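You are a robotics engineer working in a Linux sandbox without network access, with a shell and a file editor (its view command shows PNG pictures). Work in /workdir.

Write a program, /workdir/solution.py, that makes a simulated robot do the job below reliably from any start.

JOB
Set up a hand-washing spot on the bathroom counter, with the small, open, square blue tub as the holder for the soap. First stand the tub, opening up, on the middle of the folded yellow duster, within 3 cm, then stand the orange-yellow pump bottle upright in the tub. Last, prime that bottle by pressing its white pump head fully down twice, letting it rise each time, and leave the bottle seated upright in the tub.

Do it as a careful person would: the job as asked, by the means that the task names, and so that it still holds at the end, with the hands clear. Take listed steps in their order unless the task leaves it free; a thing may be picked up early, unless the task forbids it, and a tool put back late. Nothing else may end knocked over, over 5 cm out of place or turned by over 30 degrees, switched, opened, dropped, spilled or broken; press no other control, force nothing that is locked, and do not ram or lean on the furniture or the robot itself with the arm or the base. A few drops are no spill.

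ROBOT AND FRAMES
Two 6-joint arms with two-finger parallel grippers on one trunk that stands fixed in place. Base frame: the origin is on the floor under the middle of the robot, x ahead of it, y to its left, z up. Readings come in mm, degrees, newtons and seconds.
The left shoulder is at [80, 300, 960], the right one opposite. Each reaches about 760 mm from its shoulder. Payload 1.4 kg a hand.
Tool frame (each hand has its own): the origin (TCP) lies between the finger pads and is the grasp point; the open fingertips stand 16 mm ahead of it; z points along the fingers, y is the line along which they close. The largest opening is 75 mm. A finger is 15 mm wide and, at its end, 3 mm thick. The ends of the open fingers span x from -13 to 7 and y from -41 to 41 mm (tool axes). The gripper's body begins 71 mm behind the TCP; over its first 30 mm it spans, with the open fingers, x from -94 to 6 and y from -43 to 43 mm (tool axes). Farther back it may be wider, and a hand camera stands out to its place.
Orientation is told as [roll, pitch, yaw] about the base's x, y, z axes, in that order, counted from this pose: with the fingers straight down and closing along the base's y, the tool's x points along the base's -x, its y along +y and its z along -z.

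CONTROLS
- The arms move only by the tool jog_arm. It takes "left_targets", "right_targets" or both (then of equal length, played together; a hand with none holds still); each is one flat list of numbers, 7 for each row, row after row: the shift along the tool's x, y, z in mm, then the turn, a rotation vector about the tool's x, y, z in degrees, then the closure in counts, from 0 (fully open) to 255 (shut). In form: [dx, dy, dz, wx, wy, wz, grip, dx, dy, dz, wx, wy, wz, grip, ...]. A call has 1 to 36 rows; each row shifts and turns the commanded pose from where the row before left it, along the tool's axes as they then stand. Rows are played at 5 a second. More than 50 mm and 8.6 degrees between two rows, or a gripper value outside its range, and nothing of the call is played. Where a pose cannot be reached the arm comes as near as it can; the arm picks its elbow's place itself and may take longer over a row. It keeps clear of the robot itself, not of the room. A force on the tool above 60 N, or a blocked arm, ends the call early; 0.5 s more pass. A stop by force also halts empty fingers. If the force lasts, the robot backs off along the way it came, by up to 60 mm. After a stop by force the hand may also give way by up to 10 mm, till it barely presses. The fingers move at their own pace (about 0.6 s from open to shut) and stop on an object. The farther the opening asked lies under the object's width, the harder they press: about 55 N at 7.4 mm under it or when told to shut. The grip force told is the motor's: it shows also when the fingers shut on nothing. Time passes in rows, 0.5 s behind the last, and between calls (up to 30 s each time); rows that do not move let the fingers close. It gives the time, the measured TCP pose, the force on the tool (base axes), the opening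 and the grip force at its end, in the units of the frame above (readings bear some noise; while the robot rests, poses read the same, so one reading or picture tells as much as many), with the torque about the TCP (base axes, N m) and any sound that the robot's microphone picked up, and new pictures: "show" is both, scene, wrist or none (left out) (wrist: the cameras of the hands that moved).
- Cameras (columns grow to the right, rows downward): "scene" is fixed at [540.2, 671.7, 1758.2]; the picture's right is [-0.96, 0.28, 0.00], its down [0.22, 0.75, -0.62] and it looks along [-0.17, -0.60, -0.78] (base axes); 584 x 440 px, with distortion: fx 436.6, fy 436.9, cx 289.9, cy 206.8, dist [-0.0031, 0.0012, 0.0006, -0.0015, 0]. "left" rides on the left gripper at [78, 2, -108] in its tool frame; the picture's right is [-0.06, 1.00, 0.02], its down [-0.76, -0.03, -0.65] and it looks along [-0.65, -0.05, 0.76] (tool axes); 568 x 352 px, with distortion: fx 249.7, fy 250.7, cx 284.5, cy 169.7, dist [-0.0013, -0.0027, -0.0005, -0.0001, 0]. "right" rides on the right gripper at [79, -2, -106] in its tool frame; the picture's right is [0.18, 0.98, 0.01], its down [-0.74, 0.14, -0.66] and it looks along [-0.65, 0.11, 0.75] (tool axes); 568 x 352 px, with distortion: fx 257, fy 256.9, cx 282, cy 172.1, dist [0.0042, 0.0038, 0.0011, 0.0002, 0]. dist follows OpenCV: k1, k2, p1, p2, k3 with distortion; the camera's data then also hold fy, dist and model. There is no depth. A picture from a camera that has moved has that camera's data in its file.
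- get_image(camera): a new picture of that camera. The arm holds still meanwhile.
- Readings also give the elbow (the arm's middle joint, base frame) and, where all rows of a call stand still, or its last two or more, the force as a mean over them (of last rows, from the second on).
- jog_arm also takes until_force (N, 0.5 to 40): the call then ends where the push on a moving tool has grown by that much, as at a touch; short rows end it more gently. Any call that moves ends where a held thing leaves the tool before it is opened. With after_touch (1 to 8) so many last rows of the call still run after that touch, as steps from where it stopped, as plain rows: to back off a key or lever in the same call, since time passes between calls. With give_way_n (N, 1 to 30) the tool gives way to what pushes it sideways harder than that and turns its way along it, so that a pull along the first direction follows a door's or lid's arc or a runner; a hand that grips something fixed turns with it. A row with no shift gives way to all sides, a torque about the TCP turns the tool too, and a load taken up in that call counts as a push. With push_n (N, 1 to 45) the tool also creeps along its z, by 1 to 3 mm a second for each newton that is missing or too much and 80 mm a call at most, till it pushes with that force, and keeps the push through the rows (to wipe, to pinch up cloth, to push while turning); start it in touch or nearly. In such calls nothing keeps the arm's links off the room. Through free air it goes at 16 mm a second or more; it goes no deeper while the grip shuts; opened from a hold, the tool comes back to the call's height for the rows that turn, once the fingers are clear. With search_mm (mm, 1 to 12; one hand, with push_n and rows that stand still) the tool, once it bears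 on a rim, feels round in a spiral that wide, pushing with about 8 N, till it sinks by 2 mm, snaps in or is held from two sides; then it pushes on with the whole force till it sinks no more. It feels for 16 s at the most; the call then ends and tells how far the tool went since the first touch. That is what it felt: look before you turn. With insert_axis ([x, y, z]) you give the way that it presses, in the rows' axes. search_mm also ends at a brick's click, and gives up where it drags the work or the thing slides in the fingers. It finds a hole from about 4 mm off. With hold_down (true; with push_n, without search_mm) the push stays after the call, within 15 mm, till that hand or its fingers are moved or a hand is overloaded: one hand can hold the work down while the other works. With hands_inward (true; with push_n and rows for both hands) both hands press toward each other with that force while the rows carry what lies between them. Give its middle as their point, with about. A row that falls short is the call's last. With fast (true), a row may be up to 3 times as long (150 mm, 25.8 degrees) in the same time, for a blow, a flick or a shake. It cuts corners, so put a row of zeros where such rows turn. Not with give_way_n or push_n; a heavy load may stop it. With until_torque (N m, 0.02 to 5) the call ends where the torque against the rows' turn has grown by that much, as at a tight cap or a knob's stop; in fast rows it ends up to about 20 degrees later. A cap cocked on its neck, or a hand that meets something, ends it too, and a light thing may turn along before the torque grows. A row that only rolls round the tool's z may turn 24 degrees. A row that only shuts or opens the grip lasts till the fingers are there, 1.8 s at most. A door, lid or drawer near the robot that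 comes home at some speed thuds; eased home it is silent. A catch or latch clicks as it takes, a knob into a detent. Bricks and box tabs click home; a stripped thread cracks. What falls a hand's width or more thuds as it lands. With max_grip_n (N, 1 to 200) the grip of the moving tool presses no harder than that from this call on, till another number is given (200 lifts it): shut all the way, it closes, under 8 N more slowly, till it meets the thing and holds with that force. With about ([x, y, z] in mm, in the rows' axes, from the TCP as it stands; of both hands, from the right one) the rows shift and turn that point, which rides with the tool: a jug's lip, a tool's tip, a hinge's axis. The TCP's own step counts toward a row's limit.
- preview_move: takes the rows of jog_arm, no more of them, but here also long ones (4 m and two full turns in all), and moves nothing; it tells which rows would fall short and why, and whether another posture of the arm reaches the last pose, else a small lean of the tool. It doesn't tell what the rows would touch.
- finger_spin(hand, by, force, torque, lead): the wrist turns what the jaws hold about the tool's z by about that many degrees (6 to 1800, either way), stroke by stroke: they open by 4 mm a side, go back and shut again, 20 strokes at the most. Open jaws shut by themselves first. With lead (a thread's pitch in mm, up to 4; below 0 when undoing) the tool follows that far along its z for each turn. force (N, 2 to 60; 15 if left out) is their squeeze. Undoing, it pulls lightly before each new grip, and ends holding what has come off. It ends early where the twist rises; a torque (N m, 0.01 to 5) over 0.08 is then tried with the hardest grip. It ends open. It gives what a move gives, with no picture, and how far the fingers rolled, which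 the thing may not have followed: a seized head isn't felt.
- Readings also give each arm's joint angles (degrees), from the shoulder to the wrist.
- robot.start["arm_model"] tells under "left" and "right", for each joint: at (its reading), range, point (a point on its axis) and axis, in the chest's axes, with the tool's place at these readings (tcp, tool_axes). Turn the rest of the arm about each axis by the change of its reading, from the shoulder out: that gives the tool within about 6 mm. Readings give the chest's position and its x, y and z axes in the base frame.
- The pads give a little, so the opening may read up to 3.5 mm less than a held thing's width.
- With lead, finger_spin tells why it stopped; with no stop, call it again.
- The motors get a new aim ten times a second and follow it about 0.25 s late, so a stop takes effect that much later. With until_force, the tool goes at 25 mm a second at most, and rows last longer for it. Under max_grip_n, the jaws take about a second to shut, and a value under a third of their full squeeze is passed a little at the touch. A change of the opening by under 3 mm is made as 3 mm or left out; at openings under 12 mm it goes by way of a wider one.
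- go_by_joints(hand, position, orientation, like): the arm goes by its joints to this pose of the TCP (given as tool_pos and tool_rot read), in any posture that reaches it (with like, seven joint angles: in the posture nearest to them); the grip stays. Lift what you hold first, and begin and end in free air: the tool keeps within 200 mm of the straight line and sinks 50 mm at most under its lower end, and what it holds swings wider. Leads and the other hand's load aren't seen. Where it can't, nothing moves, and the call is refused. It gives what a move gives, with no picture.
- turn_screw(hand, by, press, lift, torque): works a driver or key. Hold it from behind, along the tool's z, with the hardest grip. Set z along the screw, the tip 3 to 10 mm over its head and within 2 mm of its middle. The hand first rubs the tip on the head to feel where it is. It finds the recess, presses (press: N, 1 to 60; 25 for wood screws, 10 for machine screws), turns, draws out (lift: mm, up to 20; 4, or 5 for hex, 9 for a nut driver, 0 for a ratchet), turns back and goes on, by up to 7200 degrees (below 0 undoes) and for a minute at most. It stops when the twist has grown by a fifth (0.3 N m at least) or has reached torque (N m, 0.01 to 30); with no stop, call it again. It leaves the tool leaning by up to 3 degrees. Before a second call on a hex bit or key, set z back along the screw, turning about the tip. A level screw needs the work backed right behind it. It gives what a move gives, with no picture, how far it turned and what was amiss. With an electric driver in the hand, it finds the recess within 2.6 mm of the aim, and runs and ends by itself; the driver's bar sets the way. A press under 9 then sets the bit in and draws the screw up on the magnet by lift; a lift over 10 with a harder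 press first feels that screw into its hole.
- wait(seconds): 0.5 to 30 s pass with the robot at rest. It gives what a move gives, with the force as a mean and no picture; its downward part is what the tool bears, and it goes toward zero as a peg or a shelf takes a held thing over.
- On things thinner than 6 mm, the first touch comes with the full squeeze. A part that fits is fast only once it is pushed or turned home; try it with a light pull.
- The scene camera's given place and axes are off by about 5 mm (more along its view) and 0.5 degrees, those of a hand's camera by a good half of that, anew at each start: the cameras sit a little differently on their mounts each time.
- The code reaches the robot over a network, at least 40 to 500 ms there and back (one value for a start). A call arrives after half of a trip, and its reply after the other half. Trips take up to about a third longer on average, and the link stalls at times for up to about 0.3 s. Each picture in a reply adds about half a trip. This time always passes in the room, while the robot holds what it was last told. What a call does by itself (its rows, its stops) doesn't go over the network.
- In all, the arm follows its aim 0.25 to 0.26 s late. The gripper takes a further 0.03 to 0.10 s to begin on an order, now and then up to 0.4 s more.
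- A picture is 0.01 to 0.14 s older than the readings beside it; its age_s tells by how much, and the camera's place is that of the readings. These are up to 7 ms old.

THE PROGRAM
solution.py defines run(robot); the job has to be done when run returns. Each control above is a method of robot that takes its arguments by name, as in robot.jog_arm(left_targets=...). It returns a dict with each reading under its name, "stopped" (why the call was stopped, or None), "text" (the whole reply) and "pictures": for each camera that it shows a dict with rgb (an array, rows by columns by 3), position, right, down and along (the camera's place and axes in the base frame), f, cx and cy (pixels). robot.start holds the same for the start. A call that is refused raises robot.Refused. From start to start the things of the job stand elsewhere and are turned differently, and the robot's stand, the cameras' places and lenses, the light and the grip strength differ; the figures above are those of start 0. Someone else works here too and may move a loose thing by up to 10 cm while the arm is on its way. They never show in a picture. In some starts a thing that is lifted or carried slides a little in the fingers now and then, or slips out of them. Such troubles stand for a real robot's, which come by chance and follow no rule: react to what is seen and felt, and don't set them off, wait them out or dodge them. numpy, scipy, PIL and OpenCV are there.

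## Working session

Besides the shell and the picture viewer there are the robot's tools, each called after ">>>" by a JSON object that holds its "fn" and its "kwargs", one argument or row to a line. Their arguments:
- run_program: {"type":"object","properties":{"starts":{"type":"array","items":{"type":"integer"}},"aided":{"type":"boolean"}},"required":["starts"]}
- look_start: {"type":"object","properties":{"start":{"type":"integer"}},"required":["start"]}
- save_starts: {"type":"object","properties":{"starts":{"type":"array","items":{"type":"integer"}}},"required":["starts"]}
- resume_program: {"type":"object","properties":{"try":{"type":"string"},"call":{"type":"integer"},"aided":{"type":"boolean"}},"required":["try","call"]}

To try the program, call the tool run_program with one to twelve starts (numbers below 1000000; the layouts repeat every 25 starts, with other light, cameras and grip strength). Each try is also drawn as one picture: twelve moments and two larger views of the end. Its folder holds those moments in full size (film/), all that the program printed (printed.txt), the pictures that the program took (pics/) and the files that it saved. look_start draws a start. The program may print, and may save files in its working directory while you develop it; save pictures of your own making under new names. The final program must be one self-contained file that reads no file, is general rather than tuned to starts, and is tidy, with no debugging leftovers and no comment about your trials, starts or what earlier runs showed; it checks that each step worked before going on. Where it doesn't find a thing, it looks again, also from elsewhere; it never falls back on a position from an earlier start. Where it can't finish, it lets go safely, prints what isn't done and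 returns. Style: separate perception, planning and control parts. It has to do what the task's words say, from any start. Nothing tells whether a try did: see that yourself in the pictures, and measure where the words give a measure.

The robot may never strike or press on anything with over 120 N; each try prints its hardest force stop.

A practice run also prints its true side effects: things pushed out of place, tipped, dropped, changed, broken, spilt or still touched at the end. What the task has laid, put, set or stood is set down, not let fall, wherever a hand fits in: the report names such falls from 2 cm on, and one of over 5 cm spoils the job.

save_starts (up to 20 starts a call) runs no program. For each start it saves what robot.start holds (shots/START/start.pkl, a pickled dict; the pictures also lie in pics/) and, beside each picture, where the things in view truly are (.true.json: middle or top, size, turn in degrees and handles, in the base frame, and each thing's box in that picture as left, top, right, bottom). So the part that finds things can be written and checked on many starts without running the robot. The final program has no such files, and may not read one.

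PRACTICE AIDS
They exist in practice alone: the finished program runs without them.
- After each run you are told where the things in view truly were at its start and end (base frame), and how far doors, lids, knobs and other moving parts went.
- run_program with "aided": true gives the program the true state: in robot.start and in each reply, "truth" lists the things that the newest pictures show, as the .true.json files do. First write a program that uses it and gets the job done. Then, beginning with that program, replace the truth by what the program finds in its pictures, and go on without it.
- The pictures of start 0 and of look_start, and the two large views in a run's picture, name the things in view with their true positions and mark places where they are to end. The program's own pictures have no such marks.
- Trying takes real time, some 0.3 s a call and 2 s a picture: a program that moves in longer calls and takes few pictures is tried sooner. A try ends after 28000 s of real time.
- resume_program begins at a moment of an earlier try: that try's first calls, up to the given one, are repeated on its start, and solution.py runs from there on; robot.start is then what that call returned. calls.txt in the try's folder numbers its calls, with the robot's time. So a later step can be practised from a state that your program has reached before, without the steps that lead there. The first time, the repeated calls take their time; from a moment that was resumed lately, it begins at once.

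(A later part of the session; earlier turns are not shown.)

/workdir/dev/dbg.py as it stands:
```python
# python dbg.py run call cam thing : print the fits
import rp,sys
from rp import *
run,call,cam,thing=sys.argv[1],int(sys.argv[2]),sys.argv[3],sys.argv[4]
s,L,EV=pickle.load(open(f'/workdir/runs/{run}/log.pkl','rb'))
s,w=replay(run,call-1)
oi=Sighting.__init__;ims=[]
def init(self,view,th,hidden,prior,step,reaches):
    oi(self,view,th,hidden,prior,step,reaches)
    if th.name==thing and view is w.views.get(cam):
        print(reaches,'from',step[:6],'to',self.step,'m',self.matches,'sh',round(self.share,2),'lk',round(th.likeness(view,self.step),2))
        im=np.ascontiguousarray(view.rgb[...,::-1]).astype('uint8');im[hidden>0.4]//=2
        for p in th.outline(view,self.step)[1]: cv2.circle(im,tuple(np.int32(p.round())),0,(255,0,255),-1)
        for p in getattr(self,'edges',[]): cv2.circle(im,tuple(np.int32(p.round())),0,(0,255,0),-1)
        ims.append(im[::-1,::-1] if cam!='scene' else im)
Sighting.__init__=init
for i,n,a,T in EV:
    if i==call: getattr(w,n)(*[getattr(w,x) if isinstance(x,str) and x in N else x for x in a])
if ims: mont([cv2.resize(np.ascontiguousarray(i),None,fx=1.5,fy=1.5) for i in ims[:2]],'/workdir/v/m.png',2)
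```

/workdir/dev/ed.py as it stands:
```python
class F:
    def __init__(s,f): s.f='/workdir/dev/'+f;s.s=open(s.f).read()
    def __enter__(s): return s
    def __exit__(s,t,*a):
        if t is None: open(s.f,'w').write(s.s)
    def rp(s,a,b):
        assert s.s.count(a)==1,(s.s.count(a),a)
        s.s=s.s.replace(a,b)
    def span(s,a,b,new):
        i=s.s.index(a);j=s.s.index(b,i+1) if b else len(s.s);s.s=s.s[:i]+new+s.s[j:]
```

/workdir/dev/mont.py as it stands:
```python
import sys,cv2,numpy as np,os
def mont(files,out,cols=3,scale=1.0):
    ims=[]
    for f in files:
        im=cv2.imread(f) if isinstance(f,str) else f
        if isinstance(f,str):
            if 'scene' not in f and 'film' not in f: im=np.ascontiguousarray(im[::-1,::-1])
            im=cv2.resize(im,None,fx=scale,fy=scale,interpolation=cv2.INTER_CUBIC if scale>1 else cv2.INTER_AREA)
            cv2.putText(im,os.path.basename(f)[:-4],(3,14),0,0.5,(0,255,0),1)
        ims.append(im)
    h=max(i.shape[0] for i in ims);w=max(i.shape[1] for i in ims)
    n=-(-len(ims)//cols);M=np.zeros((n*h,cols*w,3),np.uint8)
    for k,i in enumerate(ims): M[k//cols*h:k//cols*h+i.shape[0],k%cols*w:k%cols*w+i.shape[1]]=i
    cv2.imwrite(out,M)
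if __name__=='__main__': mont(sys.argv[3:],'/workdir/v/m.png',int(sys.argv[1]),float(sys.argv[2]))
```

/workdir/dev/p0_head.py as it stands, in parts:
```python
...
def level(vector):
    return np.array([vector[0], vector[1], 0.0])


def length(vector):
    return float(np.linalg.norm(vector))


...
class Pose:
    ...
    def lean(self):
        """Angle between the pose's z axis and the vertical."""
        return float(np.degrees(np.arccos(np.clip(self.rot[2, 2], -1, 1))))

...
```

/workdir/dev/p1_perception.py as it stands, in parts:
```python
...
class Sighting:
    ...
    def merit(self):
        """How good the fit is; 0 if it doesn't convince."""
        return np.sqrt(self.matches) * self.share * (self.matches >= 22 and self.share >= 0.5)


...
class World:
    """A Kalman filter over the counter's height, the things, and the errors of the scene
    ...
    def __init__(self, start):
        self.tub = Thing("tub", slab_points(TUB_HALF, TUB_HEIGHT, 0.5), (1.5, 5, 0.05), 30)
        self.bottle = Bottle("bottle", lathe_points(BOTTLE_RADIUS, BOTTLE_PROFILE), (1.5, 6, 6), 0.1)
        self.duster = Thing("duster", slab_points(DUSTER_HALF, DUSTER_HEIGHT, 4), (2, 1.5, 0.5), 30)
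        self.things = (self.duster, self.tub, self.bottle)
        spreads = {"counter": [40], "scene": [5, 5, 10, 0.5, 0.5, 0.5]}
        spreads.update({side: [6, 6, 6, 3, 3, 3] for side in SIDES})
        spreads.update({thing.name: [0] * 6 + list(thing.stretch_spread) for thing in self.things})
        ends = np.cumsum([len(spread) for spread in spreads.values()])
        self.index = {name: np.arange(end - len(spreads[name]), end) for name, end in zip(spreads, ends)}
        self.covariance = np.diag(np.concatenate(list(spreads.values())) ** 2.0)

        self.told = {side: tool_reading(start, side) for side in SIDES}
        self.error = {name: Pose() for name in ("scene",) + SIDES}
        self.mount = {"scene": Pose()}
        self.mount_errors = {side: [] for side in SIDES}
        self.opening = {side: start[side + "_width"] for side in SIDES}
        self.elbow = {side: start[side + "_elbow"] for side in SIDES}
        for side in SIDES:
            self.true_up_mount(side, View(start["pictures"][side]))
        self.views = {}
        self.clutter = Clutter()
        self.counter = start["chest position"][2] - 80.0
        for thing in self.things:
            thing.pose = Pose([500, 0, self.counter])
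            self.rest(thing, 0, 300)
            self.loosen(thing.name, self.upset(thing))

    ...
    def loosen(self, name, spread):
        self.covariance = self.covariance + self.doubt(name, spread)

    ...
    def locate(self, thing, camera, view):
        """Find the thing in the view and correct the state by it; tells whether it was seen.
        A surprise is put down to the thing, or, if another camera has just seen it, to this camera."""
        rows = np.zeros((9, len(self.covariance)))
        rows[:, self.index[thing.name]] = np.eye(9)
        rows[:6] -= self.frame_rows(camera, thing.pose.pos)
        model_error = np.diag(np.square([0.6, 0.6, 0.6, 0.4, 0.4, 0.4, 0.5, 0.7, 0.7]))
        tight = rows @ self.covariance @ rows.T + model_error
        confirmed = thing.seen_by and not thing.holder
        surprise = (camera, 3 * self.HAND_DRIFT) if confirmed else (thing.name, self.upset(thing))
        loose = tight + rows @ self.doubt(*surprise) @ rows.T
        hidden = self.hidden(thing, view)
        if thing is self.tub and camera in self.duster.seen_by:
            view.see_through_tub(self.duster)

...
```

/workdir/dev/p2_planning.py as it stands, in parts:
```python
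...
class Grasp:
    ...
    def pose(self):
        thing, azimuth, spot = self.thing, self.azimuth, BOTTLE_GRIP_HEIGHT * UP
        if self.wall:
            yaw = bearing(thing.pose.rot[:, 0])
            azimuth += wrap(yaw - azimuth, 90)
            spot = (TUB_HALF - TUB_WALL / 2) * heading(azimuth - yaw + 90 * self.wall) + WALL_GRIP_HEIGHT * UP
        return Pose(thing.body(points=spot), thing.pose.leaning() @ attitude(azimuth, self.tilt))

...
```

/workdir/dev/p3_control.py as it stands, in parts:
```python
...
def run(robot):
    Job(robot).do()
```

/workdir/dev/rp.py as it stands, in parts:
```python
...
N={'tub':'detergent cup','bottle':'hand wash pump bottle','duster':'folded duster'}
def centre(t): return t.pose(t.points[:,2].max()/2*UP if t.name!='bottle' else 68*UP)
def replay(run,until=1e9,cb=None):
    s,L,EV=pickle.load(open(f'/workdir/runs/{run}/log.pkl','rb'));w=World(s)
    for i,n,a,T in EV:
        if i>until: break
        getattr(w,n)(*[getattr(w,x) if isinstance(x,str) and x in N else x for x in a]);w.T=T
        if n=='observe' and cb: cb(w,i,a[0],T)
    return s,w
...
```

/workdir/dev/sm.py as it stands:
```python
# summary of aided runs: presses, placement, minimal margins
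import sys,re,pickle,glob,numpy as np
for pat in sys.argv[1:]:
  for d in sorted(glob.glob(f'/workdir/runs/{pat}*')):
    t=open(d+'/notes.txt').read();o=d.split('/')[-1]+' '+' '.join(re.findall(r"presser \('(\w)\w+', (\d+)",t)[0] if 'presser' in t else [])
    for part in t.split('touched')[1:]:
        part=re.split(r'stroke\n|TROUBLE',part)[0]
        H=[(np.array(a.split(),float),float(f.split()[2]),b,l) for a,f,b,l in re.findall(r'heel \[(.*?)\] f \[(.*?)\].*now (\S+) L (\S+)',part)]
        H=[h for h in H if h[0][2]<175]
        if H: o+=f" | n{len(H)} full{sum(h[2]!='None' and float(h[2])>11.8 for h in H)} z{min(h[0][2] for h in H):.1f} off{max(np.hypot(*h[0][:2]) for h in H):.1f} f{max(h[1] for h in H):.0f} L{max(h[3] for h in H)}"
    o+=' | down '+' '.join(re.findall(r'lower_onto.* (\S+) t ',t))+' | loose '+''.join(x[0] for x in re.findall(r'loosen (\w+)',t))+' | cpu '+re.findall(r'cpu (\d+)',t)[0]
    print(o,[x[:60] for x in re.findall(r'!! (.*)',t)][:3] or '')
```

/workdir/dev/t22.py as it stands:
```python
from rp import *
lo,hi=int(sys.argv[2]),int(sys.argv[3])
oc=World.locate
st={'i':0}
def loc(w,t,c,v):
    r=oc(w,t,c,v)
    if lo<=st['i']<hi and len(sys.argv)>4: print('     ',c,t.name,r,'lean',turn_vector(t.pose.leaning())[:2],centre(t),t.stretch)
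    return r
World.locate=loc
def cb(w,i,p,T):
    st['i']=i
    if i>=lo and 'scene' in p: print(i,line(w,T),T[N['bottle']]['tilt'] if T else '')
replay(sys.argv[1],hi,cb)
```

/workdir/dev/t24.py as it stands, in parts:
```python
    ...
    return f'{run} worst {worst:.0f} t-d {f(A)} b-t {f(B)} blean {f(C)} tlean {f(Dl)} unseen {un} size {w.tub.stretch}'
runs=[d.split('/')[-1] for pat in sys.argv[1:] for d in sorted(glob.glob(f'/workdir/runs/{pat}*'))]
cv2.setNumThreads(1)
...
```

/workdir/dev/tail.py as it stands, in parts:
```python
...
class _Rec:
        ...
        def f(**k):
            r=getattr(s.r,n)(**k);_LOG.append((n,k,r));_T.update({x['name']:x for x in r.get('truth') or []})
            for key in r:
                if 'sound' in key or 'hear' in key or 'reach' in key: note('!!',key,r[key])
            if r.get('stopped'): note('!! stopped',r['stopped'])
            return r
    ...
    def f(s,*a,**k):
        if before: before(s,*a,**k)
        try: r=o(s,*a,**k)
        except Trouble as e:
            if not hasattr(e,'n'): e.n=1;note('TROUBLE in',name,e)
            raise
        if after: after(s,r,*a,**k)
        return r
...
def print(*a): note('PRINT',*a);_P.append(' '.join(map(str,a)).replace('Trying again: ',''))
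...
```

```bash
cd /workdir/dev && python sm.py 017; grep "see\|PRINT\|transfer\|!!\|loosen\|grip" /workdir/runs/017_start38/notes.txt | sed 's/ | d.*| t / | t /; s/lag.*w /w /' | cut -c1-170 | head -120
```

```text
017_start32 l 33 | n4 full3 z158.1 off1.3 f20 L2 | n4 full3 z158.3 off3.0 f20 L1 | down -3.3 -3.4 | loose llr | cpu 5 
017_start33 l 30 | n6 full2 z158.7 off1.4 f26 L3 | n7 full3 z158.3 off2.7 f31 L1 | down 3.8 -2.8 | loose lllr | cpu 6 
017_start34 l 30 | n7 full2 z158.3 off3.1 f29 L1 | n8 full3 z157.9 off2.5 f35 L1 | down 3.7 1.3 -4.2 | loose r | cpu 11 
017_start37 l 30 | n9 full1 z157.7 off1.4 f39 L3 | n9 full2 z157.5 off1.0 f40 L2 | down 0.9 -3.6 4.5 | loose tttttttttttrrrtrttll | cpu 10 
017_start38  | down 1.9 -1.6 | loose ltrrbrbltrtlrtrrtrtrbtrrrrrrrr | cpu 23 ['stopped stopped in row 8 (right hand): the held thing left t', 'stopped stopped in row 8 (left hand): the held thing left th']
017_start39 l 30 | n10 full2 z158.9 off2.3 f43 L1 | n10 full2 z159.0 off2.8 f39 L1 | down -2.0 -2.0 -3.1 | loose r | cpu 10 
017_start50 l 30 | n6 full2 z158.8 off2.0 f28 L2 | n6 full2 z158.3 off2.3 f27 L1 | down -0.7 -0.2 -3.6 | loose llllr | cpu 8 
017_start51 l 30 | n8 full3 z158.7 off1.7 f36 L2 | n7 full2 z158.7 off2.1 f33 L2 | down 1.9 -4.2 -0.8 | loose t | cpu 8 
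017_start52 l 30 | n9 full1 z158.9 off3.4 f37 L1 | n10 full2 z158.6 off3.5 f40 L1 | down -0.1 -3.7 -1.7 | loose ttttttttt | cpu 8 
017_start61 l 36 | n10 full2 z159.5 off3.7 f36 L1 | n11 full0 z173.5 off6.3 f-2 L0 | n10 full2 z159.6 off2.4 f39 L1 | down 0.8 1.3 -5.0 | loose ltlll | cpu 9 ['left hand out of reach, approached as far as the arm can row', 'left hand out of reach, approached as far as the arm can row', 'left hand out of reach, approached as far as the arm can row']
[0]   see z865 | t s   [ 485 -131  892] l0.0 | b s   [497  38 933] l0.0
[5]   see z878 | t lrs [ 482 -128  905] l0.0 e[ 9  8 -6] L0 | b rs  [494  40 946] l0.0 e[ 3  7 -6] L0
[5] transfer tub left 11 50 1 None -14
[8]   loosen left
[8]   see z878 | t ls  [ 484 -129  905] l0.0 e[11  7 -6] L0 | b ls  [497  38 946] l0.0 e[ 6  5 -6] L0
[9]   grip l [413.3 -79.6 985.3] w 34.6 34.6 t 15.9
[13]   see z878 | t ls  [ 482 -130  906] l0.1 e[ 9  6 -5] L0 | b l   [496  41 946] l0.0 e[ 5  8 -6] L0
[17]   see z878 | t ls  [ 482 -130  906] l0.1 e[ 9  6 -5] L0 | b ls  [497  41 946] l0.0 e[ 6  8 -6] L0
[22]   grip l [474.6 -83.9 912.2] w 2.2 2.2 t 29.3
[25]   see z877 | t ls  [ 482 -129  947] l0.4 e[10  8 -5] L0 | b l   [498  42 945] l0.0 e[ 7  9 -7] L0
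[29]   loosen tub
[29]   see z877 | t lrs [499 178 956] l1.2 e[16  0 -3] L4 | b rs  [499  39 945] l0.0 e[ 8  6 -7] L0
[34]   see z876 | t lrs [497 187 939] l0.4 e[ 7  3 -6] L3 | b rs  [500  40 943] l0.1 e[ 9  7 -9] L0
[39]   see z876 | t lrs [508 189 941] l0.8 e[ 7  3 -6] L2 | b rs  [500  40 943] l0.1 e[ 9  7 -9] L0
[47]   grip l [527.6 234.4 929.2] w 34.3 34.3 t 54.7
[50]   see z877 | t ls  [512 187 926] l0.7 e[ 8  6 -4] L0 | b ls  [500  39 944] l0.1 e[ 9  6 -8] L0
[54]   see z877 | t lrs [512 187 926] l1.3 e[ 8  6 -4] L0 | b lrs [499  38 945] l0.1 e[ 8  5 -7] L0
[54] transfer bottle right 38 69 0 None 48
[57]   see z878 | t rs  [513 187 927] l1.5 e[ 9  6 -3] L0 | b rs  [501  39 946] l0.1 e[10  6 -6] L0
[61]   loosen right
[61]   see z879 | t rs  [514 187 927] l1.5 e[10  6 -3] L0 | b r   [501  38 946] l0.1 e[10  5 -6] L0
[65]   loosen right
[65]   see z879 | t rs  [514 186 928] l1.5 e[10  5 -2] L0 | b r   [501  39 946] l0.2 e[10  6 -6] L0
[68]   grip r [501.2  38.8 965.5] w 47.8 47.8 t 80.3
[71]   loosen bottle
[71]   loosen right
[71]   see z879 | t rs  [514 186 928] l1.5 e[10  5 -2] L0 | b r   [513  50 971] l11.1 e[14 34 -8] L7
[75]   loosen bottle
[75]   see z879 | t ls  [513 186 928] l1.4 e[ 9  5 -2] L0 | b lr  [ 509  146 1046] l2.7 e[12 -1 -8] L5
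[79]   see z879 | t ls  [514 185 928] l1.3 e[10  4 -2] L0 | b lr  [ 508  190 1056] l2.8 e[13  2 -4] L5
[83]   see z879 | t ls  [515 184 928] l1.3 e[11  3 -2] L0 | b lr  [ 509  187 1042] l0.8 e[14  1 -3] L3
[84] !! stopped stopped in row 8 (right hand): the held thing left the tool; the commanded pose is now the measured one
[84] PRINT Trying again: stopped in row 8 (right hand): the held thing left the tool
[85]   grip r [ 494.8  171.  1014.4] w 0.0 0.0 t 97.6
[86]   grip r [ 494.9  170.9 1014.4] w 74.9 74.9 t 99.1
[91]   loosen left
[91]   see z880 | t lrs [514 185 928] l1.2 e[ 9 -1  1] L3 | b s   [528 223 948] l0.0 e[ 15  17 -20] L49
[91] transfer bottle left -39 69 0 None -14
[94]   see z880 | t ls  [513 186 928] l1.1 e[8 0 1] L3 | b s   [531 235 948] l0.0 e[ 18  29 -20] L49
[98]   see z880 | t ls  [512 186 928] l1.1 e[7 0 1] L3 | b s   [531 236 948] l0.0 e[ 18  30 -20] L49
[102]   loosen tub
[102]   see z880 | t ls  [524 178 929] l1.0 e[8 0 0] L9 | b     [532 236 948] l0.0 e[-13  43 -19] L52
[102] PRINT Trying again: the bottle is not where it was
[107]   loosen right
[107]   see z880 | t lrs [520 178 928] l0.9 e[ 8 -2  2] L3 | b     [531 236 948] l0.0 e[ -5  40 -18] L50
[110]   see z880 | t ls  [520 179 928] l0.8 e[ 8 -1  2] L3 | b s   [559 224 948] l0.0 e[ 23  28 -18] L50
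[111] transfer bottle left -49 69 0 None -15
[114]   see z879 | t ls  [521 180 927] l0.7 e[9 0 1] L3 | b s   [560 225 947] l0.0 e[ 24  29 -19] L50
[118]   see z879 | t ls  [521 180 927] l0.7 e[9 0 1] L3 | b s   [560 225 947] l0.0 e[ 24  29 -19] L50
[122]   loosen tub
[122]   loosen left
[122]   see z879 | t ls  [542 169 927] l0.6 e[ 7  1 -4] L12 | b     [560 225 947] l0.0 e[ -6  49 -21] L53
[122] PRINT Trying again: the bottle is not where it was
[127]   loosen right
[127]   see z879 | t lrs [539 170 927] l0.6 e[ 9 -1  2] L3 | b     [559 225 947] l0.0 e[  3  42 -18] L51
[130]   see z880 | t ls  [539 171 927] l0.5 e[9 0 2] L3 | b s   [584 213 948] l0.0 e[ 28  30 -17] L51
[131] transfer tub left -20 35 -1 None -14
[134]   see z880 | t ls  [538 172 927] l0.5 e[8 1 2] L3 | b     [583 213 948] l0.0 e[ 27  30 -17] L51
[135]   grip l [ 464.5  154.8 1008. ] w 34.3 34.3 t 165.5
[139]   see z880 | t ls  [537 172 927] l0.4 e[7 1 2] L3 | b     [583 213 948] l0.0 e[ 27  30 -17] L51
[147]   loosen tub
[147]   see z880 | t l   [543 179 927] l0.3 e[6 0 2] L3 | b     [583 213 948] l0.0 e[ 17  17 -21] L40
[147] PRINT Trying again: the tub is not where it was
[152]   loosen right
[152]   loosen right
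[152]   see z880 | t lrs [545 180 927] l0.3 e[7 1 2] L2 | b s   [586 213 948] l0.0 e[ 23  22 -16] L50
[152] transfer tub left -16 50 -1 None -15
[155]   see z880 | t ls  [546 179 927] l0.3 e[8 0 2] L2 | b s   [589 215 948] l0.0 e[ 26  24 -16] L50
[156]   grip l [ 462.   163.4 1021.8] w 34.6 34.6 t 190.8
[160]   loosen tub
[160]   see z880 | t l   [559 176 927] l0.3 e[7 3 3] L2 | b     [589 215 948] l0.0 e[ 15  26 -16] L49
[160] PRINT Trying again: the tub is not where it was
[165]   loosen right
[165]   see z880 | t lrs [558 174 927] l0.3 e[8 1 3] L2 | b s   [593 214 948] l0.0 e[ 21  24 -16] L50
[165] transfer tub left -5 50 -1 None -15
[168]   see z880 | t ls  [559 174 927] l0.3 e[9 1 3] L2 | b s   [595 214 948] l0.0 e[ 23  24 -16] L50
[169]   grip l [486.1 139.5 998. ] w 34.6 34.6 t 208.7
[173]   see z880 | t ls  [558 174 927] l0.3 e[8 1 3] L2 | b     [595 213 948] l0.0 e[ 23  23 -16] L50
[181]   see z881 | t ls  [558 175 927] l0.5 e[10 -2  3] L1 | b     [595 213 949] l0.0 e[ 26  17 -15] L43
[184]   grip l [552.  127.5 934.6] w 2.2 2.2 t 225.2
[187]   see z881 | t ls  [546 179 930] l2.8 e[ 9 -1  1] L5 | b     [595 213 949] l0.0 e[ 34  14 -19] L47
[191]   loosen tub
[191]   see z881 | t lrs [503 180 924] l5.6 e[14 -4 -6] L7 | b     [595 213 949] l0.0 e[ 78  13 -19] L49
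[196]   see z880 | t lrs [508 187 951] l1.2 e[11  0 -1] L2 | b     [595 214 948] l0.0 e[ 74  12 -44] L44
[201]   see z880 | t lrs [509 183 952] l0.8 e[9 0 0] L0 | b     [595 214 948] l0.0 e[ 72  15 -44] L43
[209]   grip l [500.5 134.4 931.6] w 34.3 34.3 t 246.2
[212]   see z880 | t ls  [512 182 925] l0.5 e[9 0 0] L2 | b     [595 214 948] l0.0 e[ 67  16 -16] L45
[216]   loosen right
[216]   see z880 | t lrs [512 183 924] l0.6 e[ 9  1 -1] L2 | b     [595 214 948] l0.0 e[ 67  16 -16] L45
[219]   see z880 | t ls  [513 184 923] l0.6 e[10  2 -2] L2 | b     [596 214 948] l0.0 e[ 68  16 -16] L45
[222]   see z880 | t ls  [512 184 923] l0.8 e[ 9  2 -2] L2 | b l   [573 200 948] l0.0 e[ 45   2 -16] L45
[223] transfer bottle left -71 69 0 None -14
[226]   loosen bottle
[226]   see z880 | t ls  [513 183 923] l0.9 e[10  1 -2] L2 | b s   [560 210 948] l0.0 e[ 32  12 -16] L45
[230]   see z880 | t ls  [512 183 923] l0.9 e[ 9  1 -2] L2 | b s   [559 210 948] l0.0 e[ 31  12 -16] L45
[234]   see z880 | t ls  [512 181 923] l0.9 e[11  6 -4] L5 | b     [559 210 948] l0.0 e[ 44  63 -16] L49
[234] PRINT Trying again: the bottle is not where it was
[239]   loosen tub
[239]   see z881 | t ls  [506 177 924] l0.7 e[ 8  1 -1] L2 | b     [558 210 949] l0.0 e[ 43  58 -15] L48
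[242]   see z881 | t ls  [507 177 924] l0.5 e[ 9  1 -1] L2 | b     [558 210 949] l0.0 e[ 43  58 -15] L48
[245]   see z881 | t ls  [506 178 924] l0.5 e[ 8  2 -1] L2 | b     [557 210 949] l0.0 e[ 42  58 -15] L48
[249]   see z881 | t s   [506 178 924] l0.5 e[ 8  2 -1] L2 | b     [557 210 949] l0.0 e[ 42  58 -15] L48
[252]   see z881 | t rs  [506 178 924] l0.5 e[ 8  2 -1] L2 | b     [557 210 950] l0.0 e[ 42  58 -14] L48
[253] PRINT Trying again: the bottle is not to be seen
[256]   loosen right
[256]   see z881 | t lrs [506 178 924] l0.5 e[ 8  2 -1] L2 | b     [557 210 949] l0.0 e[ 42  58 -15] L48
[259]   see z881 | t ls  [506 178 924] l0.4 e[ 8  2 -1] L2 | b     [557 210 950] l0.0 e[ 42  58 -14] L48
[262]   see z881 | t ls  [505 178 924] l0.5 e[ 7  2 -1] L2 | b     [557 210 950] l0.0 e[ 42  58 -14] L48
[266]   see z882 | t s   [506 178 924] l0.6 e[ 8  2 -1] L2 | b     [557 210 950] l0.0 e[ 42  58 -14] L48
[269]   see z882 | t rs  [506 178 924] l0.6 e[ 8  2 -1] L2 | b r   [612 -94 950] l0.0 e[  97 -246  -14] L48
[270] transfer bottle left -46 69 0 None -15
[273]   see z882 | t s   [505 178 924] l0.5 e[ 7  2 -1] L2 | b s   [605 -90 950] l0.0 e[  90 -242  -14] L48
[276]   see z881 | t s   [505 178 924] l0.5 e[ 7  2 -1] L2 | b s   [605 -90 950] l0.0 e[  90 -242  -14] L48
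[279]   see z881 | t s   [505 178 924] l0.5 e[ 7  2 -1] L2 | b s   [605 -89 950] l0.0 e[  90 -241  -14] L48
[280]   grip l [604.8 -88.  969.1] w 56.2 56.2 t 343.2
[281] !! stopped stopped in row 8 (left hand): the held thing left the tool; the commanded pose is now the measured one
[281] PRINT Trying again: stopped in row 8 (left hand): the held thing left the tool
[282]   grip l [ 612.7  -91.9 1022. ] w 0.0 0.0 t 347.3
[283]   grip l [ 612.6  -92.  1022. ] w 74.9 74.9 t 349.0
[288]   loosen right
```

View /workdir/runs/017_start38/film.png

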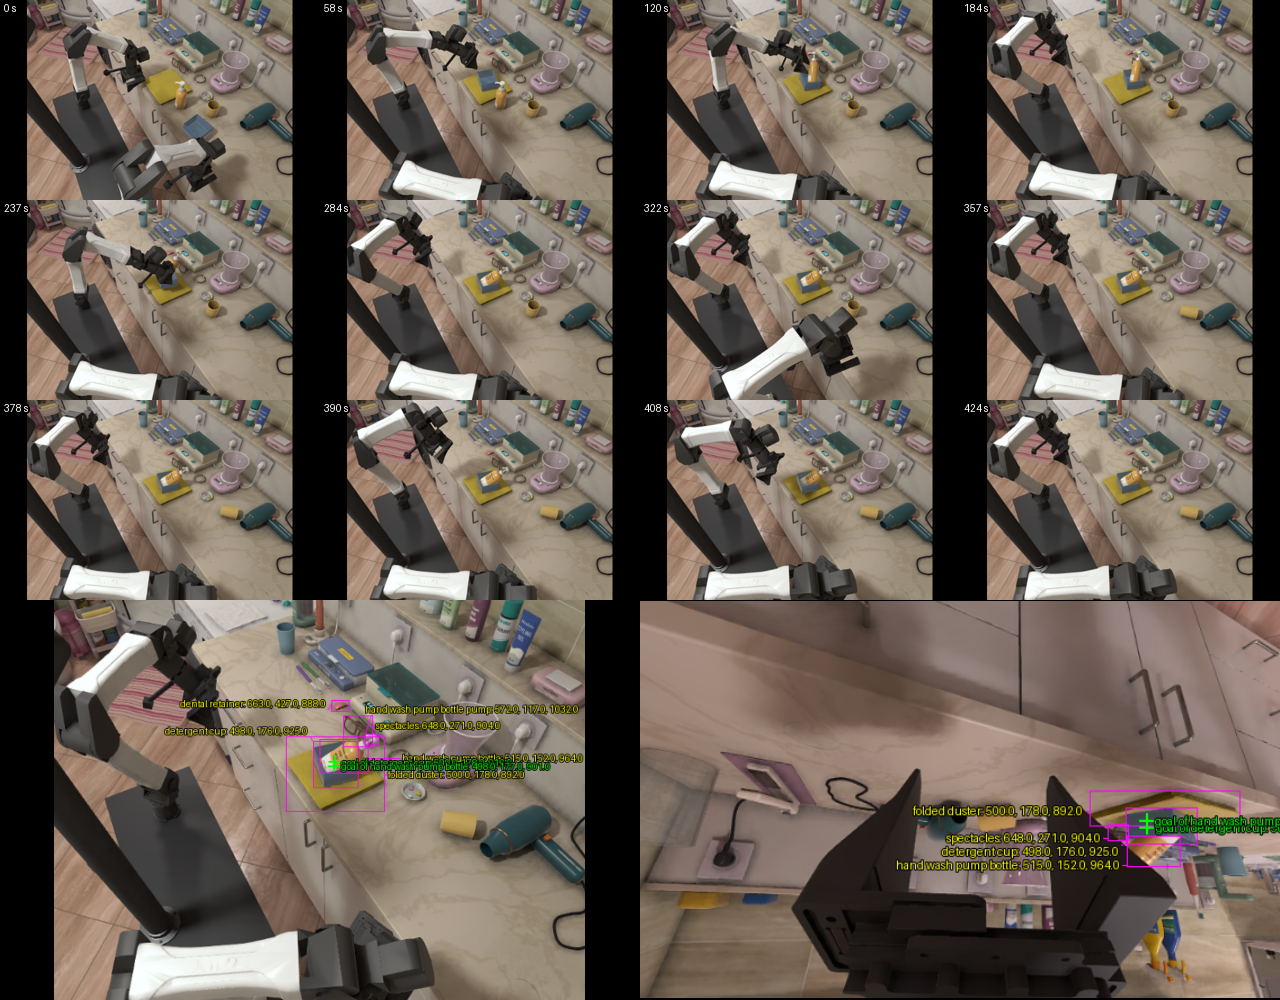

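```bash
cd /workdir/dev && python rp.py 017_start38:61r,65r,71r,83rls,91sl,94l; sed -n '/^\[61\]/,/^\[87\]/p' /workdir/runs/017_start38/notes.txt | grep -v see | cut -c1-160; python - <<'E'
from rp import *
s,w=replay('017_start38',90);print(w.mount_errors)
E
grep -l "held thing left" /workdir/runs/*/notes.txt
```

```text
017_start38 61 z879 | d rs  l0 e[11  5 -5] | t rs  l1 e[10  6 -3] | b r   l0 e[10  5 -6]
017_start38 65 z879 | d rs  l0 e[11  5 -4] | t rs  l2 e[10  5 -2] | b r   l0 e[10  6 -6]
017_start38 71 z879 | d s   l0 e[11  5 -4] | t rs  l2 e[10  5 -2] | b r   l11 e[14 34 -8]
017_start38 83 z879 | d ls  l0 e[12  4 -4] | t ls  l1 e[11  3 -2] | b lr  l1 e[14  1 -3]
017_start38 91 z880 | d ls  l0 e[12  4 -4] | t lrs l1 e[ 9 -1  1] | b s   l0 e[ 15  17 -20]
017_start38 94 z880 | d s   l0 e[10  4 -4] | t ls  l1 e[8 0 1] | b s   l0 e[ 18  29 -20]
[61]   loosen right
[62]   move r [496.7  37.8 965.3] lag [-3.9 -0.6  0.3] f [-4.  -1.7 -0.5] w 74.9  t 73.8
[63]   settle r [500.4  38.7 964.9] lag [-4.3 -0.2  0. ] f [-4.6 -1.8  0.2] w 74.9  t 74.7
[65]   loosen right
[67]   settle r [501.3  38.5 965.1] lag [-0.4  6.8  1.2] f [3.4 2.3 0. ] w 74.9  t 78.5
[68]   grip r [501.2  38.8 965.5] lag [-0.4  7.1  1.6] f [ 1.9  2.3 -0.4] w 47.8 47.8 t 80.3
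[69]   move r [500.8  39.8 992.5] lag [ -8.5  -4.7 -37. ] f [ 2.1  1.3 -5.7] w 47.5  t 82.7
[71]   loosen bottle
[71]   loosen right
[71] put
[71]   route [[501.0, 87.0, 1094.0], [500.0, 155.0, 1060.0]]
[72]   move r [ 496.8  151.2 1061.9] lag [ -6.8  -8.  -34.4] f [-3.6 -4.9 -3.3] w 47.5  t 86.6
[75]   loosen bottle
[76]   move r [ 489.6  167.5 1069.2] lag [ -5.2  -5.  -30.6] f [-3.3 -4.9 -4.7] w 47.5  t 89.5
[80]   settle r [ 491.9  167.5 1057.9] lag [ -5.9  -5.  -26.5] f [-7.6 -9.6 -5.1] w 47.5  t 92.1
[84] !! stopped stopped in row 8 (right hand): the held thing left the tool; the commanded pose is now the measured one
[84] TROUBLE in lower_onto stopped in row 8 (right hand): the held thing left the tool
[84] PRINT Trying again: stopped in row 8 (right hand): the held thing left the tool
[84] recover
[85]   grip r [ 494.8  171.  1014.4] lag [0.  0.  0.1] f [-0.4  0.1  0.9] w 0.0 0.0 t 97.6
[86]   grip r [ 494.9  170.9 1014.4] lag [ 0.1 -0.1  0.1] f [-1.4 -1.  -1.1] w 74.9 74.9 t 99.1
[87]   move r [ 416.6   85.4 1012.4] lag [ 1.7  0.7 -4. ] f [ 2.9  2.5 -0.5] w 74.9  t 102.1
{'left': [array([-0.6, -0.4,  2.2]), array([-0.6, -0.3,  2.4]), array([-0.5, -0.3,  2.5]), array([-0.6, -0.3,  2.6]), array([-0.5, -0.4,  2.4])], 'right': [array([ 0.5, -1.7, -2.9]), array([ 0.6, -1.5, -3.4]), array([ 0.6, -1.6, -3.1]), array([ 0.6, -1.6, -3.1]), array([ 0.6, -1.6, -3.2])]}
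/workdir/runs/011_start2/notes.txt
/workdir/runs/016_start35/notes.txt
/workdir/runs/017_start38/notes.txt
```

View /workdir/v/m.png

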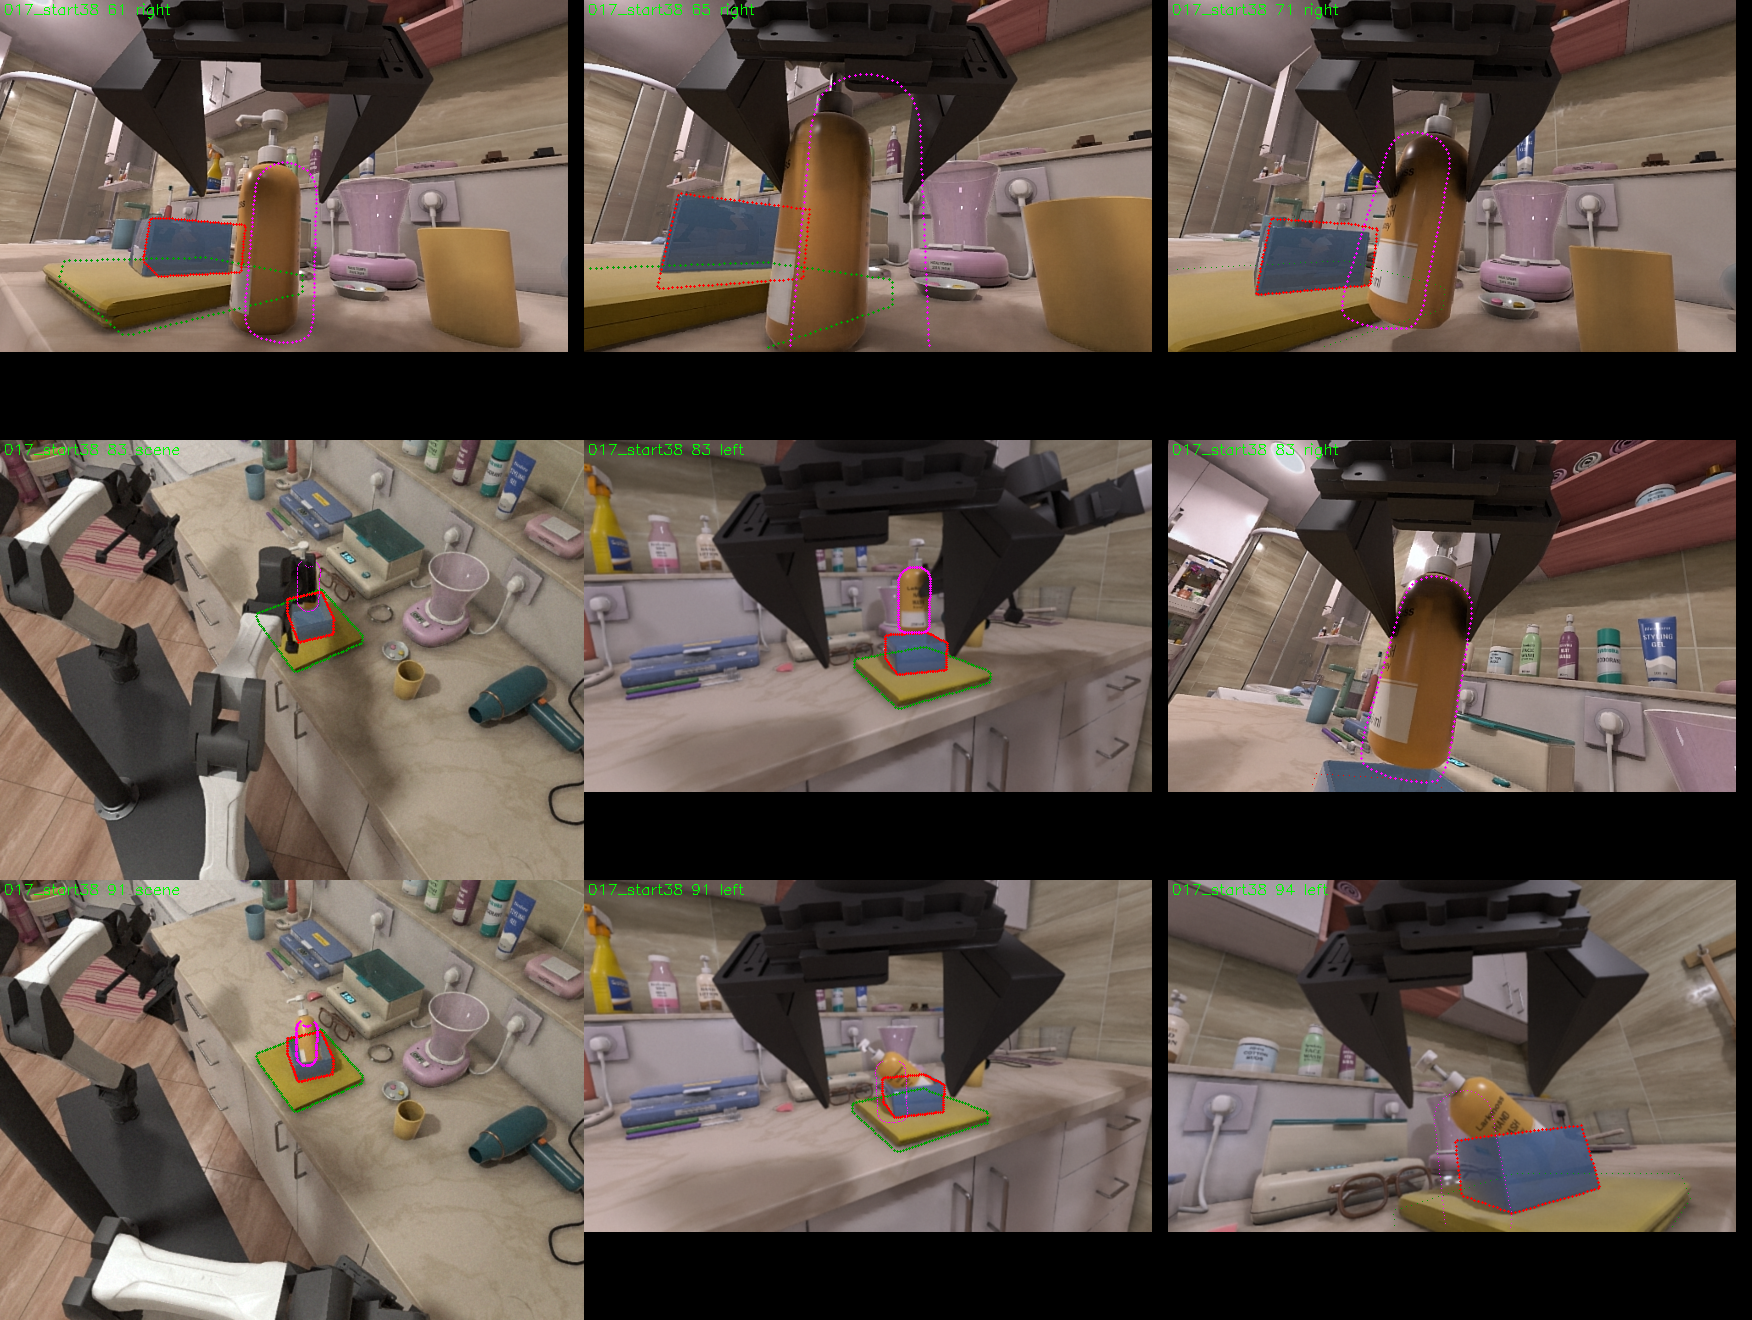

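```bash
cd /workdir/dev && python dbg.py 017_start38 65 right tub; python t22.py 017_start37 0 110 | cut -c1-110;  python t22.py 017_start52 0 70 | cut -c1-110; grep -h "loosen tub" /workdir/runs/017_start{37,52}/notes.txt | tr '\n' ' '
```

```text
(30, 20, 12, 8, 5, 3, 3) from [0. 0. 0. 0. 0. 0.] to [-7.1 -0.5  0.9 -0.1  0.1  2.1  0.1  0.2 -0.2] m 27 sh 0.36 lk 1.0
(5, 3, 3) from [0. 0. 0. 0. 0. 0.] to [-0.3 -0.5  1.4  0.2  0.   0.1  0.1 -0.   0. ] m 24 sh 0.34 lk 1.0
(30, 20, 12, 8, 5, 3, 3) from [-17.3   3.6  -8.   -0.6   0.4   1.6] to [-16.7 -38.3  -5.   -1.3   0.2   1.3   0.2  -0.1   0. ] m 56 sh 0.8 lk 1.0
(30, 20, 12, 8, 5, 3, 3) from [-17.3   3.6  -8.   -0.6   0.4  31.6] to [-21.9 -36.3  -5.   -1.4  -0.4   1.5   0.2  -0.1   0. ] m 32 sh 0.44 lk 1.0
(30, 20, 12, 8, 5, 3, 3) from [-17.3   3.6  -8.   -0.6   0.4 -28.4] to [-16.7 -37.8  -5.   -1.3   0.2   1.3   0.2  -0.1   0. ] m 51 sh 0.73 lk 1.0
(30, 20, 12, 8, 5, 3, 3) from [18.4 -6.4 14.5  1.1 -0.5 -1.7] to [-16.2 -34.   -4.2  -1.1   0.1   1.7   0.2  -0.1   0. ] m 44 sh 0.62 lk 1.0
(30, 20, 12, 8, 5, 3, 3) from [18.4 -6.4 14.5  1.1 -0.5 28.3] to [-8.5  1.3  1.3  0.1 -0.   0.6  0.   0.   0. ] m 43 sh 0.56 lk 1.0
(30, 20, 12, 8, 5, 3, 3) from [ 18.4  -6.4  14.5   1.1  -0.5 -31.7] to [-8.6  1.3  1.3  0.1  0.   0.5  0.   0.   0. ] m 44 sh 0.57 lk 1.0
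0 z841 | d s   l0 [469. 257. 850.] | t s   l0 [ 439. -255.  868.] | b s   l0 [550.  67. 909.] 
5 z875 | d lrs l0 e[ 6 -2 -4] | t lrs l0 e[-3 -4 -4] | b rs  l0 e[ 6 -4 -4] 0
8 z875 | d s   l0 e[ 6 -2 -3] | t rs  l0 e[-4  2 -3] | b s   l0 e[ 6 -3 -4] 0
12 z876 | d lrs l0 e[ 6 -3 -2] | t lrs l0 e[-3 -5 -2] | b rs  l0 e[ 6 -4 -3] 0
15 z877 | d s   l0 e[ 8 -3 -2] | t rs  l0 e[-2 -5 -2] | b s   l0 e[ 7 -4 -3] 0
20 z877 | d s   l0 e[ 8 -3 -2] | t rs  l0 e[-1 -5 -2] | b s   l0 e[ 8 -4 -3] 0
24 z877 | d s   l0 e[ 7 -3 -2] | t rs  l0 e[-2 -5 -2] | b s   l0 e[ 7 -3 -3] 0
30 z877 | d s   l0 e[ 7 -3 -2] | t rs  l0 e[-3 -5  0] | b s   l0 e[ 7 -3 -3] 0
34 z876 | d ls  l0 e[ 6 -4 -2] | t lrs l6 e[ 1 -2 -9] | b rs  l0 e[ 5 -2 -3] 0
38 z877 | d lrs l0 e[ 5 -4 -1] | t lrs l2 e[-1 -3 -3] | b rs  l0 e[ 4 -2 -2] 0
48 z877 | d rs  l0 e[ 5 -4 -1] | t rs  l1 e[ 0 -2 -1] | b rs  l0 e[ 4 -2 -2] 0
52 z878 | d lrs l0 e[ 5 -5  0] | t lrs l1 e[ 0 -2  0] | b s   l0 e[ 4 -3 -2] 0
55 z878 | d s   l0 e[ 4 -4 -1] | t ls  l1 e[-1 -1 -1] | b s   l0 e[ 3 -2 -2] 0
59 z877 | d s   l0 e[ 4 -4 -1] | t ls  l1 e[-2 -1 -1] | b s   l0 e[ 3 -2 -2] 0
63 z877 | d s   l0 e[ 4 -3 -1] | t ls  l1 e[-2 -1 -1] | b s   l0 e[ 3 -2 -2] 0
67 z877 | d s   l0 e[ 4 -3 -1] | t ls  l1 e[-2 -1 -1] | b s   l0 e[ 3 -2 -2] 0
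71 z877 | d lrs l0 e[ 3 -4 -2] | t lrs l3 e[ 4 -8  2] | b lrs l0 e[ 2 -2 -3] 0
77 z876 | d lrs l0 e[ 4 -4 -2] | t lrs l2 e[ 7 -3  0] | b lrs l0 e[ 2 -2 -3] 0
83 z876 | d lrs l0 e[ 4 -4 -2] | t lrs l3 e[ 7 -3  1] | b lrs l0 e[ 2 -2 -4] 0
88 z876 | d lrs l0 e[ 4 -4 -2] | t lrs l3 e[ 6 -5  0] | b lrs l0 e[ 2 -3 -4] 0
101 z875 | d ls  l0 e[ 4 -5 -3] | t ls  l2 e[-2 -4 -1] | b ls  l0 e[ 2 -2 -4] 0
105 z875 | d lrs l0 e[ 5 -5 -3] | t lrs l3 e[-1 -4 -1] | b lrs l0 e[ 3 -2 -4] 0
108 z875 | d rs  l0 e[ 3 -5 -3] | t rs  l3 e[-2 -5 -2] | b rs  l0 e[ 2 -2 -5] 0
0 z853 | d s   l0 [436. 273. 862.] | t s   l0 [ 515. -278.  880.] | b s   l0 [554. -39. 921.] 
5 z876 | d lrs l0 e[-8  4  0] | t lrs l0 e[-4  4  0] | b s   l0 e[-5  2 -1] 0
8 z875 | d s   l0 e[-7  5 -1] | t rs  l0 e[-3  4 -1] | b rs  l0 e[-4  3 -2] 0
13 z875 | d s   l0 e[-8  5 -1] | t rs  l0 e[-4  4 -2] | b rs  l0 e[-5  3 -2] 0
17 z875 | d s   l0 e[-8  5 -1] | t rs  l0 e[-5  4 -2] | b s   l0 e[-5  3 -2] 0
22 z875 | d s   l0 e[-9  5 -1] | t rs  l1 e[-5  4 -1] | b rs  l0 e[-6  3 -2] 0
26 z876 | d lrs l0 e[-8  4  0] | t lrs l2 e[-8 10 -1] | b s   l0 e[-6  2 -1] 0
32 z876 | d lrs l0 e[-8  4  0] | t lrs l1 e[-10   9  -2] | b s   l0 e[-6  2 -1] 0
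42 z876 | d rs  l0 e[-7  2 -1] | t rs  l2 e[-6  4  2] | b rs  l0 e[-6  2 -2] 0
46 z875 | d lrs l0 e[-8  1 -1] | t lrs l1 e[-7  5  0] | b s   l0 e[-6  2 -2] 0
49 z875 | d s   l0 e[-9  2 -2] | t ls  l0 e[-8  4  0] | b ls  l0 e[-7  3 -3] 0
54 z874 | d s   l0 e[-9  2 -2] | t ls  l0 e[-8  5  0] | b ls  l0 e[-7  3 -3] 0
58 z874 | d s   l0 e[-9  2 -2] | t ls  l0 e[-9  5  0] | b s   l0 e[-7  3 -3] 0
62 z874 | d s   l0 e[-9  2 -2] | t l   l0 e[-9  6  1] | b s   l0 e[-7  2 -3] 0
66 z875 | d lrs l0 e[-10   1  -1] | t lrs l3 e[0 3 1] | b ls  l0 e[-8  1 -3] 0
70 z874 | d lrs l0 e[-11   1  -2] | t lrs l1 e[-5  2 -1] | b ls  l0 e[-8  1 -4] 0
[8]   loosen tub [12]   loosen tub [34]   loosen tub [71]   loosen tub [77]   loosen tub [77]   loosen tub [83]   loosen tub [83]   loosen tub [88]   loosen tub [88]   loosen tub [101]   loosen tub [115]   loosen tub [127]   loosen tub [140]   loosen tub [26]   loosen tub [32]   loosen tub [32]   loosen tub [32]   loosen tub [66]   loosen tub [70]   loosen tub [70]   loosen tub [74]   loosen tub [74]   loosen tub 
```

```bash
cd /workdir/dev && cat > t25.py <<'E'
# aggregated replay metrics
from rp import *
import glob
from multiprocessing import Pool
ol=World.loosen;LO=[]
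def lo(w,n,sp):
    if sp[0] in(60,10,10.5): LO.append(n[0])
    ol(w,n,sp)
World.loosen=lo
def one(run):
    M={k:[] for k in('t-d','heldt','heldtlean','b-t','blean','abs','unseen')};LO.clear()
    def cb(w,i,p,T):
        if i<4 or 'scene' not in p or T[N['bottle']]['tilt']>20: return
        E={t.name:centre(t)-T[N[t.name]]['centre'] for t in w.things}
        a=lambda k,v:M[k].append((v,f'{run[1:3]}_{run[9:]}:{i}'))
        for t in w.things:
            if t.seen_by: a('abs',length(E[t.name]))
        if length(level(w.tub.pose.pos-w.duster.pose.pos))<70:
            a('heldt' if w.tub.holder else 't-d',length(level(E['tub']-E['duster'])));a('unseen',float(not w.tub.seen_by))
            if w.tub.holder: a('heldtlean',abs(w.tub.pose.lean()-T[N['tub']]['tilt']))
            if length(level(w.bottle.pose.pos-w.tub.pose.pos))<40: a('b-t',length(level(E['bottle']-E['tub'])))
        if w.bottle.holder: a('blean',abs(w.bottle.pose.lean()-T[N['bottle']]['tilt']))
    s,w=replay(run,84 if run=='017_start38' else 1e9,cb=cb)
    return M,LO[3:]
runs=[d.split('/')[-1] for pat in sys.argv[1:] for d in sorted(glob.glob(f'/workdir/runs/{pat}*'))]
cv2.setNumThreads(1)
with Pool(2) as p: R=p.map(one,runs,1)
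for k in R[0][0]:
    a=sorted(sum((r[0][k] for r in R),[]))[::-1];print(f'{k:10} mean {np.mean([x[0] for x in a]):.2f}',' '.join(f'{v:.0f}@{n}' for v,n in a[:4]))
L=sum((r[1] for r in R),[]);print({k:L.count(k) for k in sorted(set(L))})
E
export OMP_NUM_THREADS=1
python t25.py 016 017
python - <<'E'
from ed import F
with F('p1_perception.py') as f:
    f.rp('''        A surprise is put down to the thing, or, if another camera has just seen it, to this camera."""''',
'''        A surprise is put down to the thing, or, if another camera has just seen it, to this camera,
        unless that has just been checked against another thing."""''')
    f.rp('''        confirmed = thing.seen_by and not thing.holder
''','''        confirmed = thing.seen_by and not thing.holder
        settled = confirmed and any(camera in rival.seen_by for rival in self.things if not rival.holder)
''')
    f.rp('''        if not any(found.merit() and found.share > 0.75 for found in expected):''','''        if not settled and not any(found.merit() and found.share > 0.75 for found in expected):''')
    f.rp('''            self.loosen(*surprise)
''','''            if settled:
                return False
            self.loosen(*surprise)
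''')
E
python t25.py 016 017
cp p1_perception.py p1_v1.py
sed -i 's/slab_points(TUB_HALF, TUB_HEIGHT, 0.5), (1.5, 5, 0.05)/slab_points(TUB_HALF, TUB_HEIGHT, 0.5), (0.4, 5, 0.05)/; s/\[0.6, 0.6, 0.6, 0.4, 0.4, 0.4, 0.5, 0.7, 0.7\]/[0.6, 0.6, 0.6, 0.6, 0.6, 0.6, 1.5, 1.2, 1.2]/' p1_perception.py
python t25.py 016 017
```

```text
t-d        mean 2.59 10@17_34:185 9@17_61:269 9@16_30:201 9@17_61:221
heldt      mean 4.07 11@17_38:29 10@17_52:66 8@16_10:66 8@17_52:74
heldtlean  mean 0.89 3@17_38:29 3@17_38:34 2@17_37:71 2@17_52:66
b-t        mean 2.29 7@16_35:245 7@16_35:161 7@16_35:171 6@17_61:225
blean      mean 0.79 4@17_38:71 4@16_35:157 2@17_38:75 2@17_38:79
abs        mean 7.10 37@17_38:71 19@17_34:5 17@16_35:245 16@17_38:29
unseen     mean 0.03 1@17_61:98 1@17_33:64 1@16_61:89 1@16_35:157
{'b': 5, 'l': 28, 'r': 20, 't': 30}
t-d        mean 2.58 11@17_34:185 11@16_30:201 8@17_61:221 8@16_30:124
heldt      mean 4.10 10@17_38:29 10@17_52:66 9@16_10:66 8@16_35:69
heldtlean  mean 0.87 3@17_38:29 3@17_38:34 2@17_37:71 2@17_52:66
b-t        mean 2.41 8@16_35:161 8@16_35:245 7@16_35:166 7@16_35:171
blean      mean 0.79 7@17_38:71 3@16_35:157 2@16_35:161 2@16_35:166
abs        mean 7.20 19@17_34:5 18@17_38:29 18@17_38:13 17@16_35:245
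unseen     mean 0.03 1@17_61:98 1@17_33:64 1@16_61:89 1@16_35:157
{'b': 7, 'l': 4, 'r': 7, 't': 28}
t-d        mean 2.06 11@17_34:185 8@16_30:201 8@16_10:184 8@17_61:221
heldt      mean 4.03 20@17_33:35 13@17_33:29 11@17_38:29 10@17_52:66
heldtlean  mean 0.68 2@17_38:29 2@17_52:66 2@17_38:34 2@17_38:39
b-t        mean 2.19 8@16_35:171 8@16_35:166 8@16_35:161 8@16_35:245
blean      mean 0.72 6@17_38:71 5@16_35:157 2@16_35:161 1@17_33:72
abs        mean 9.03 24@17_33:25 24@17_38:25 23@17_33:29 23@17_38:25
unseen     mean 0.03 1@17_61:98 1@17_33:64 1@16_61:89 1@16_35:157
{'b': 8, 'l': 3, 'r': 5, 't': 17}
```

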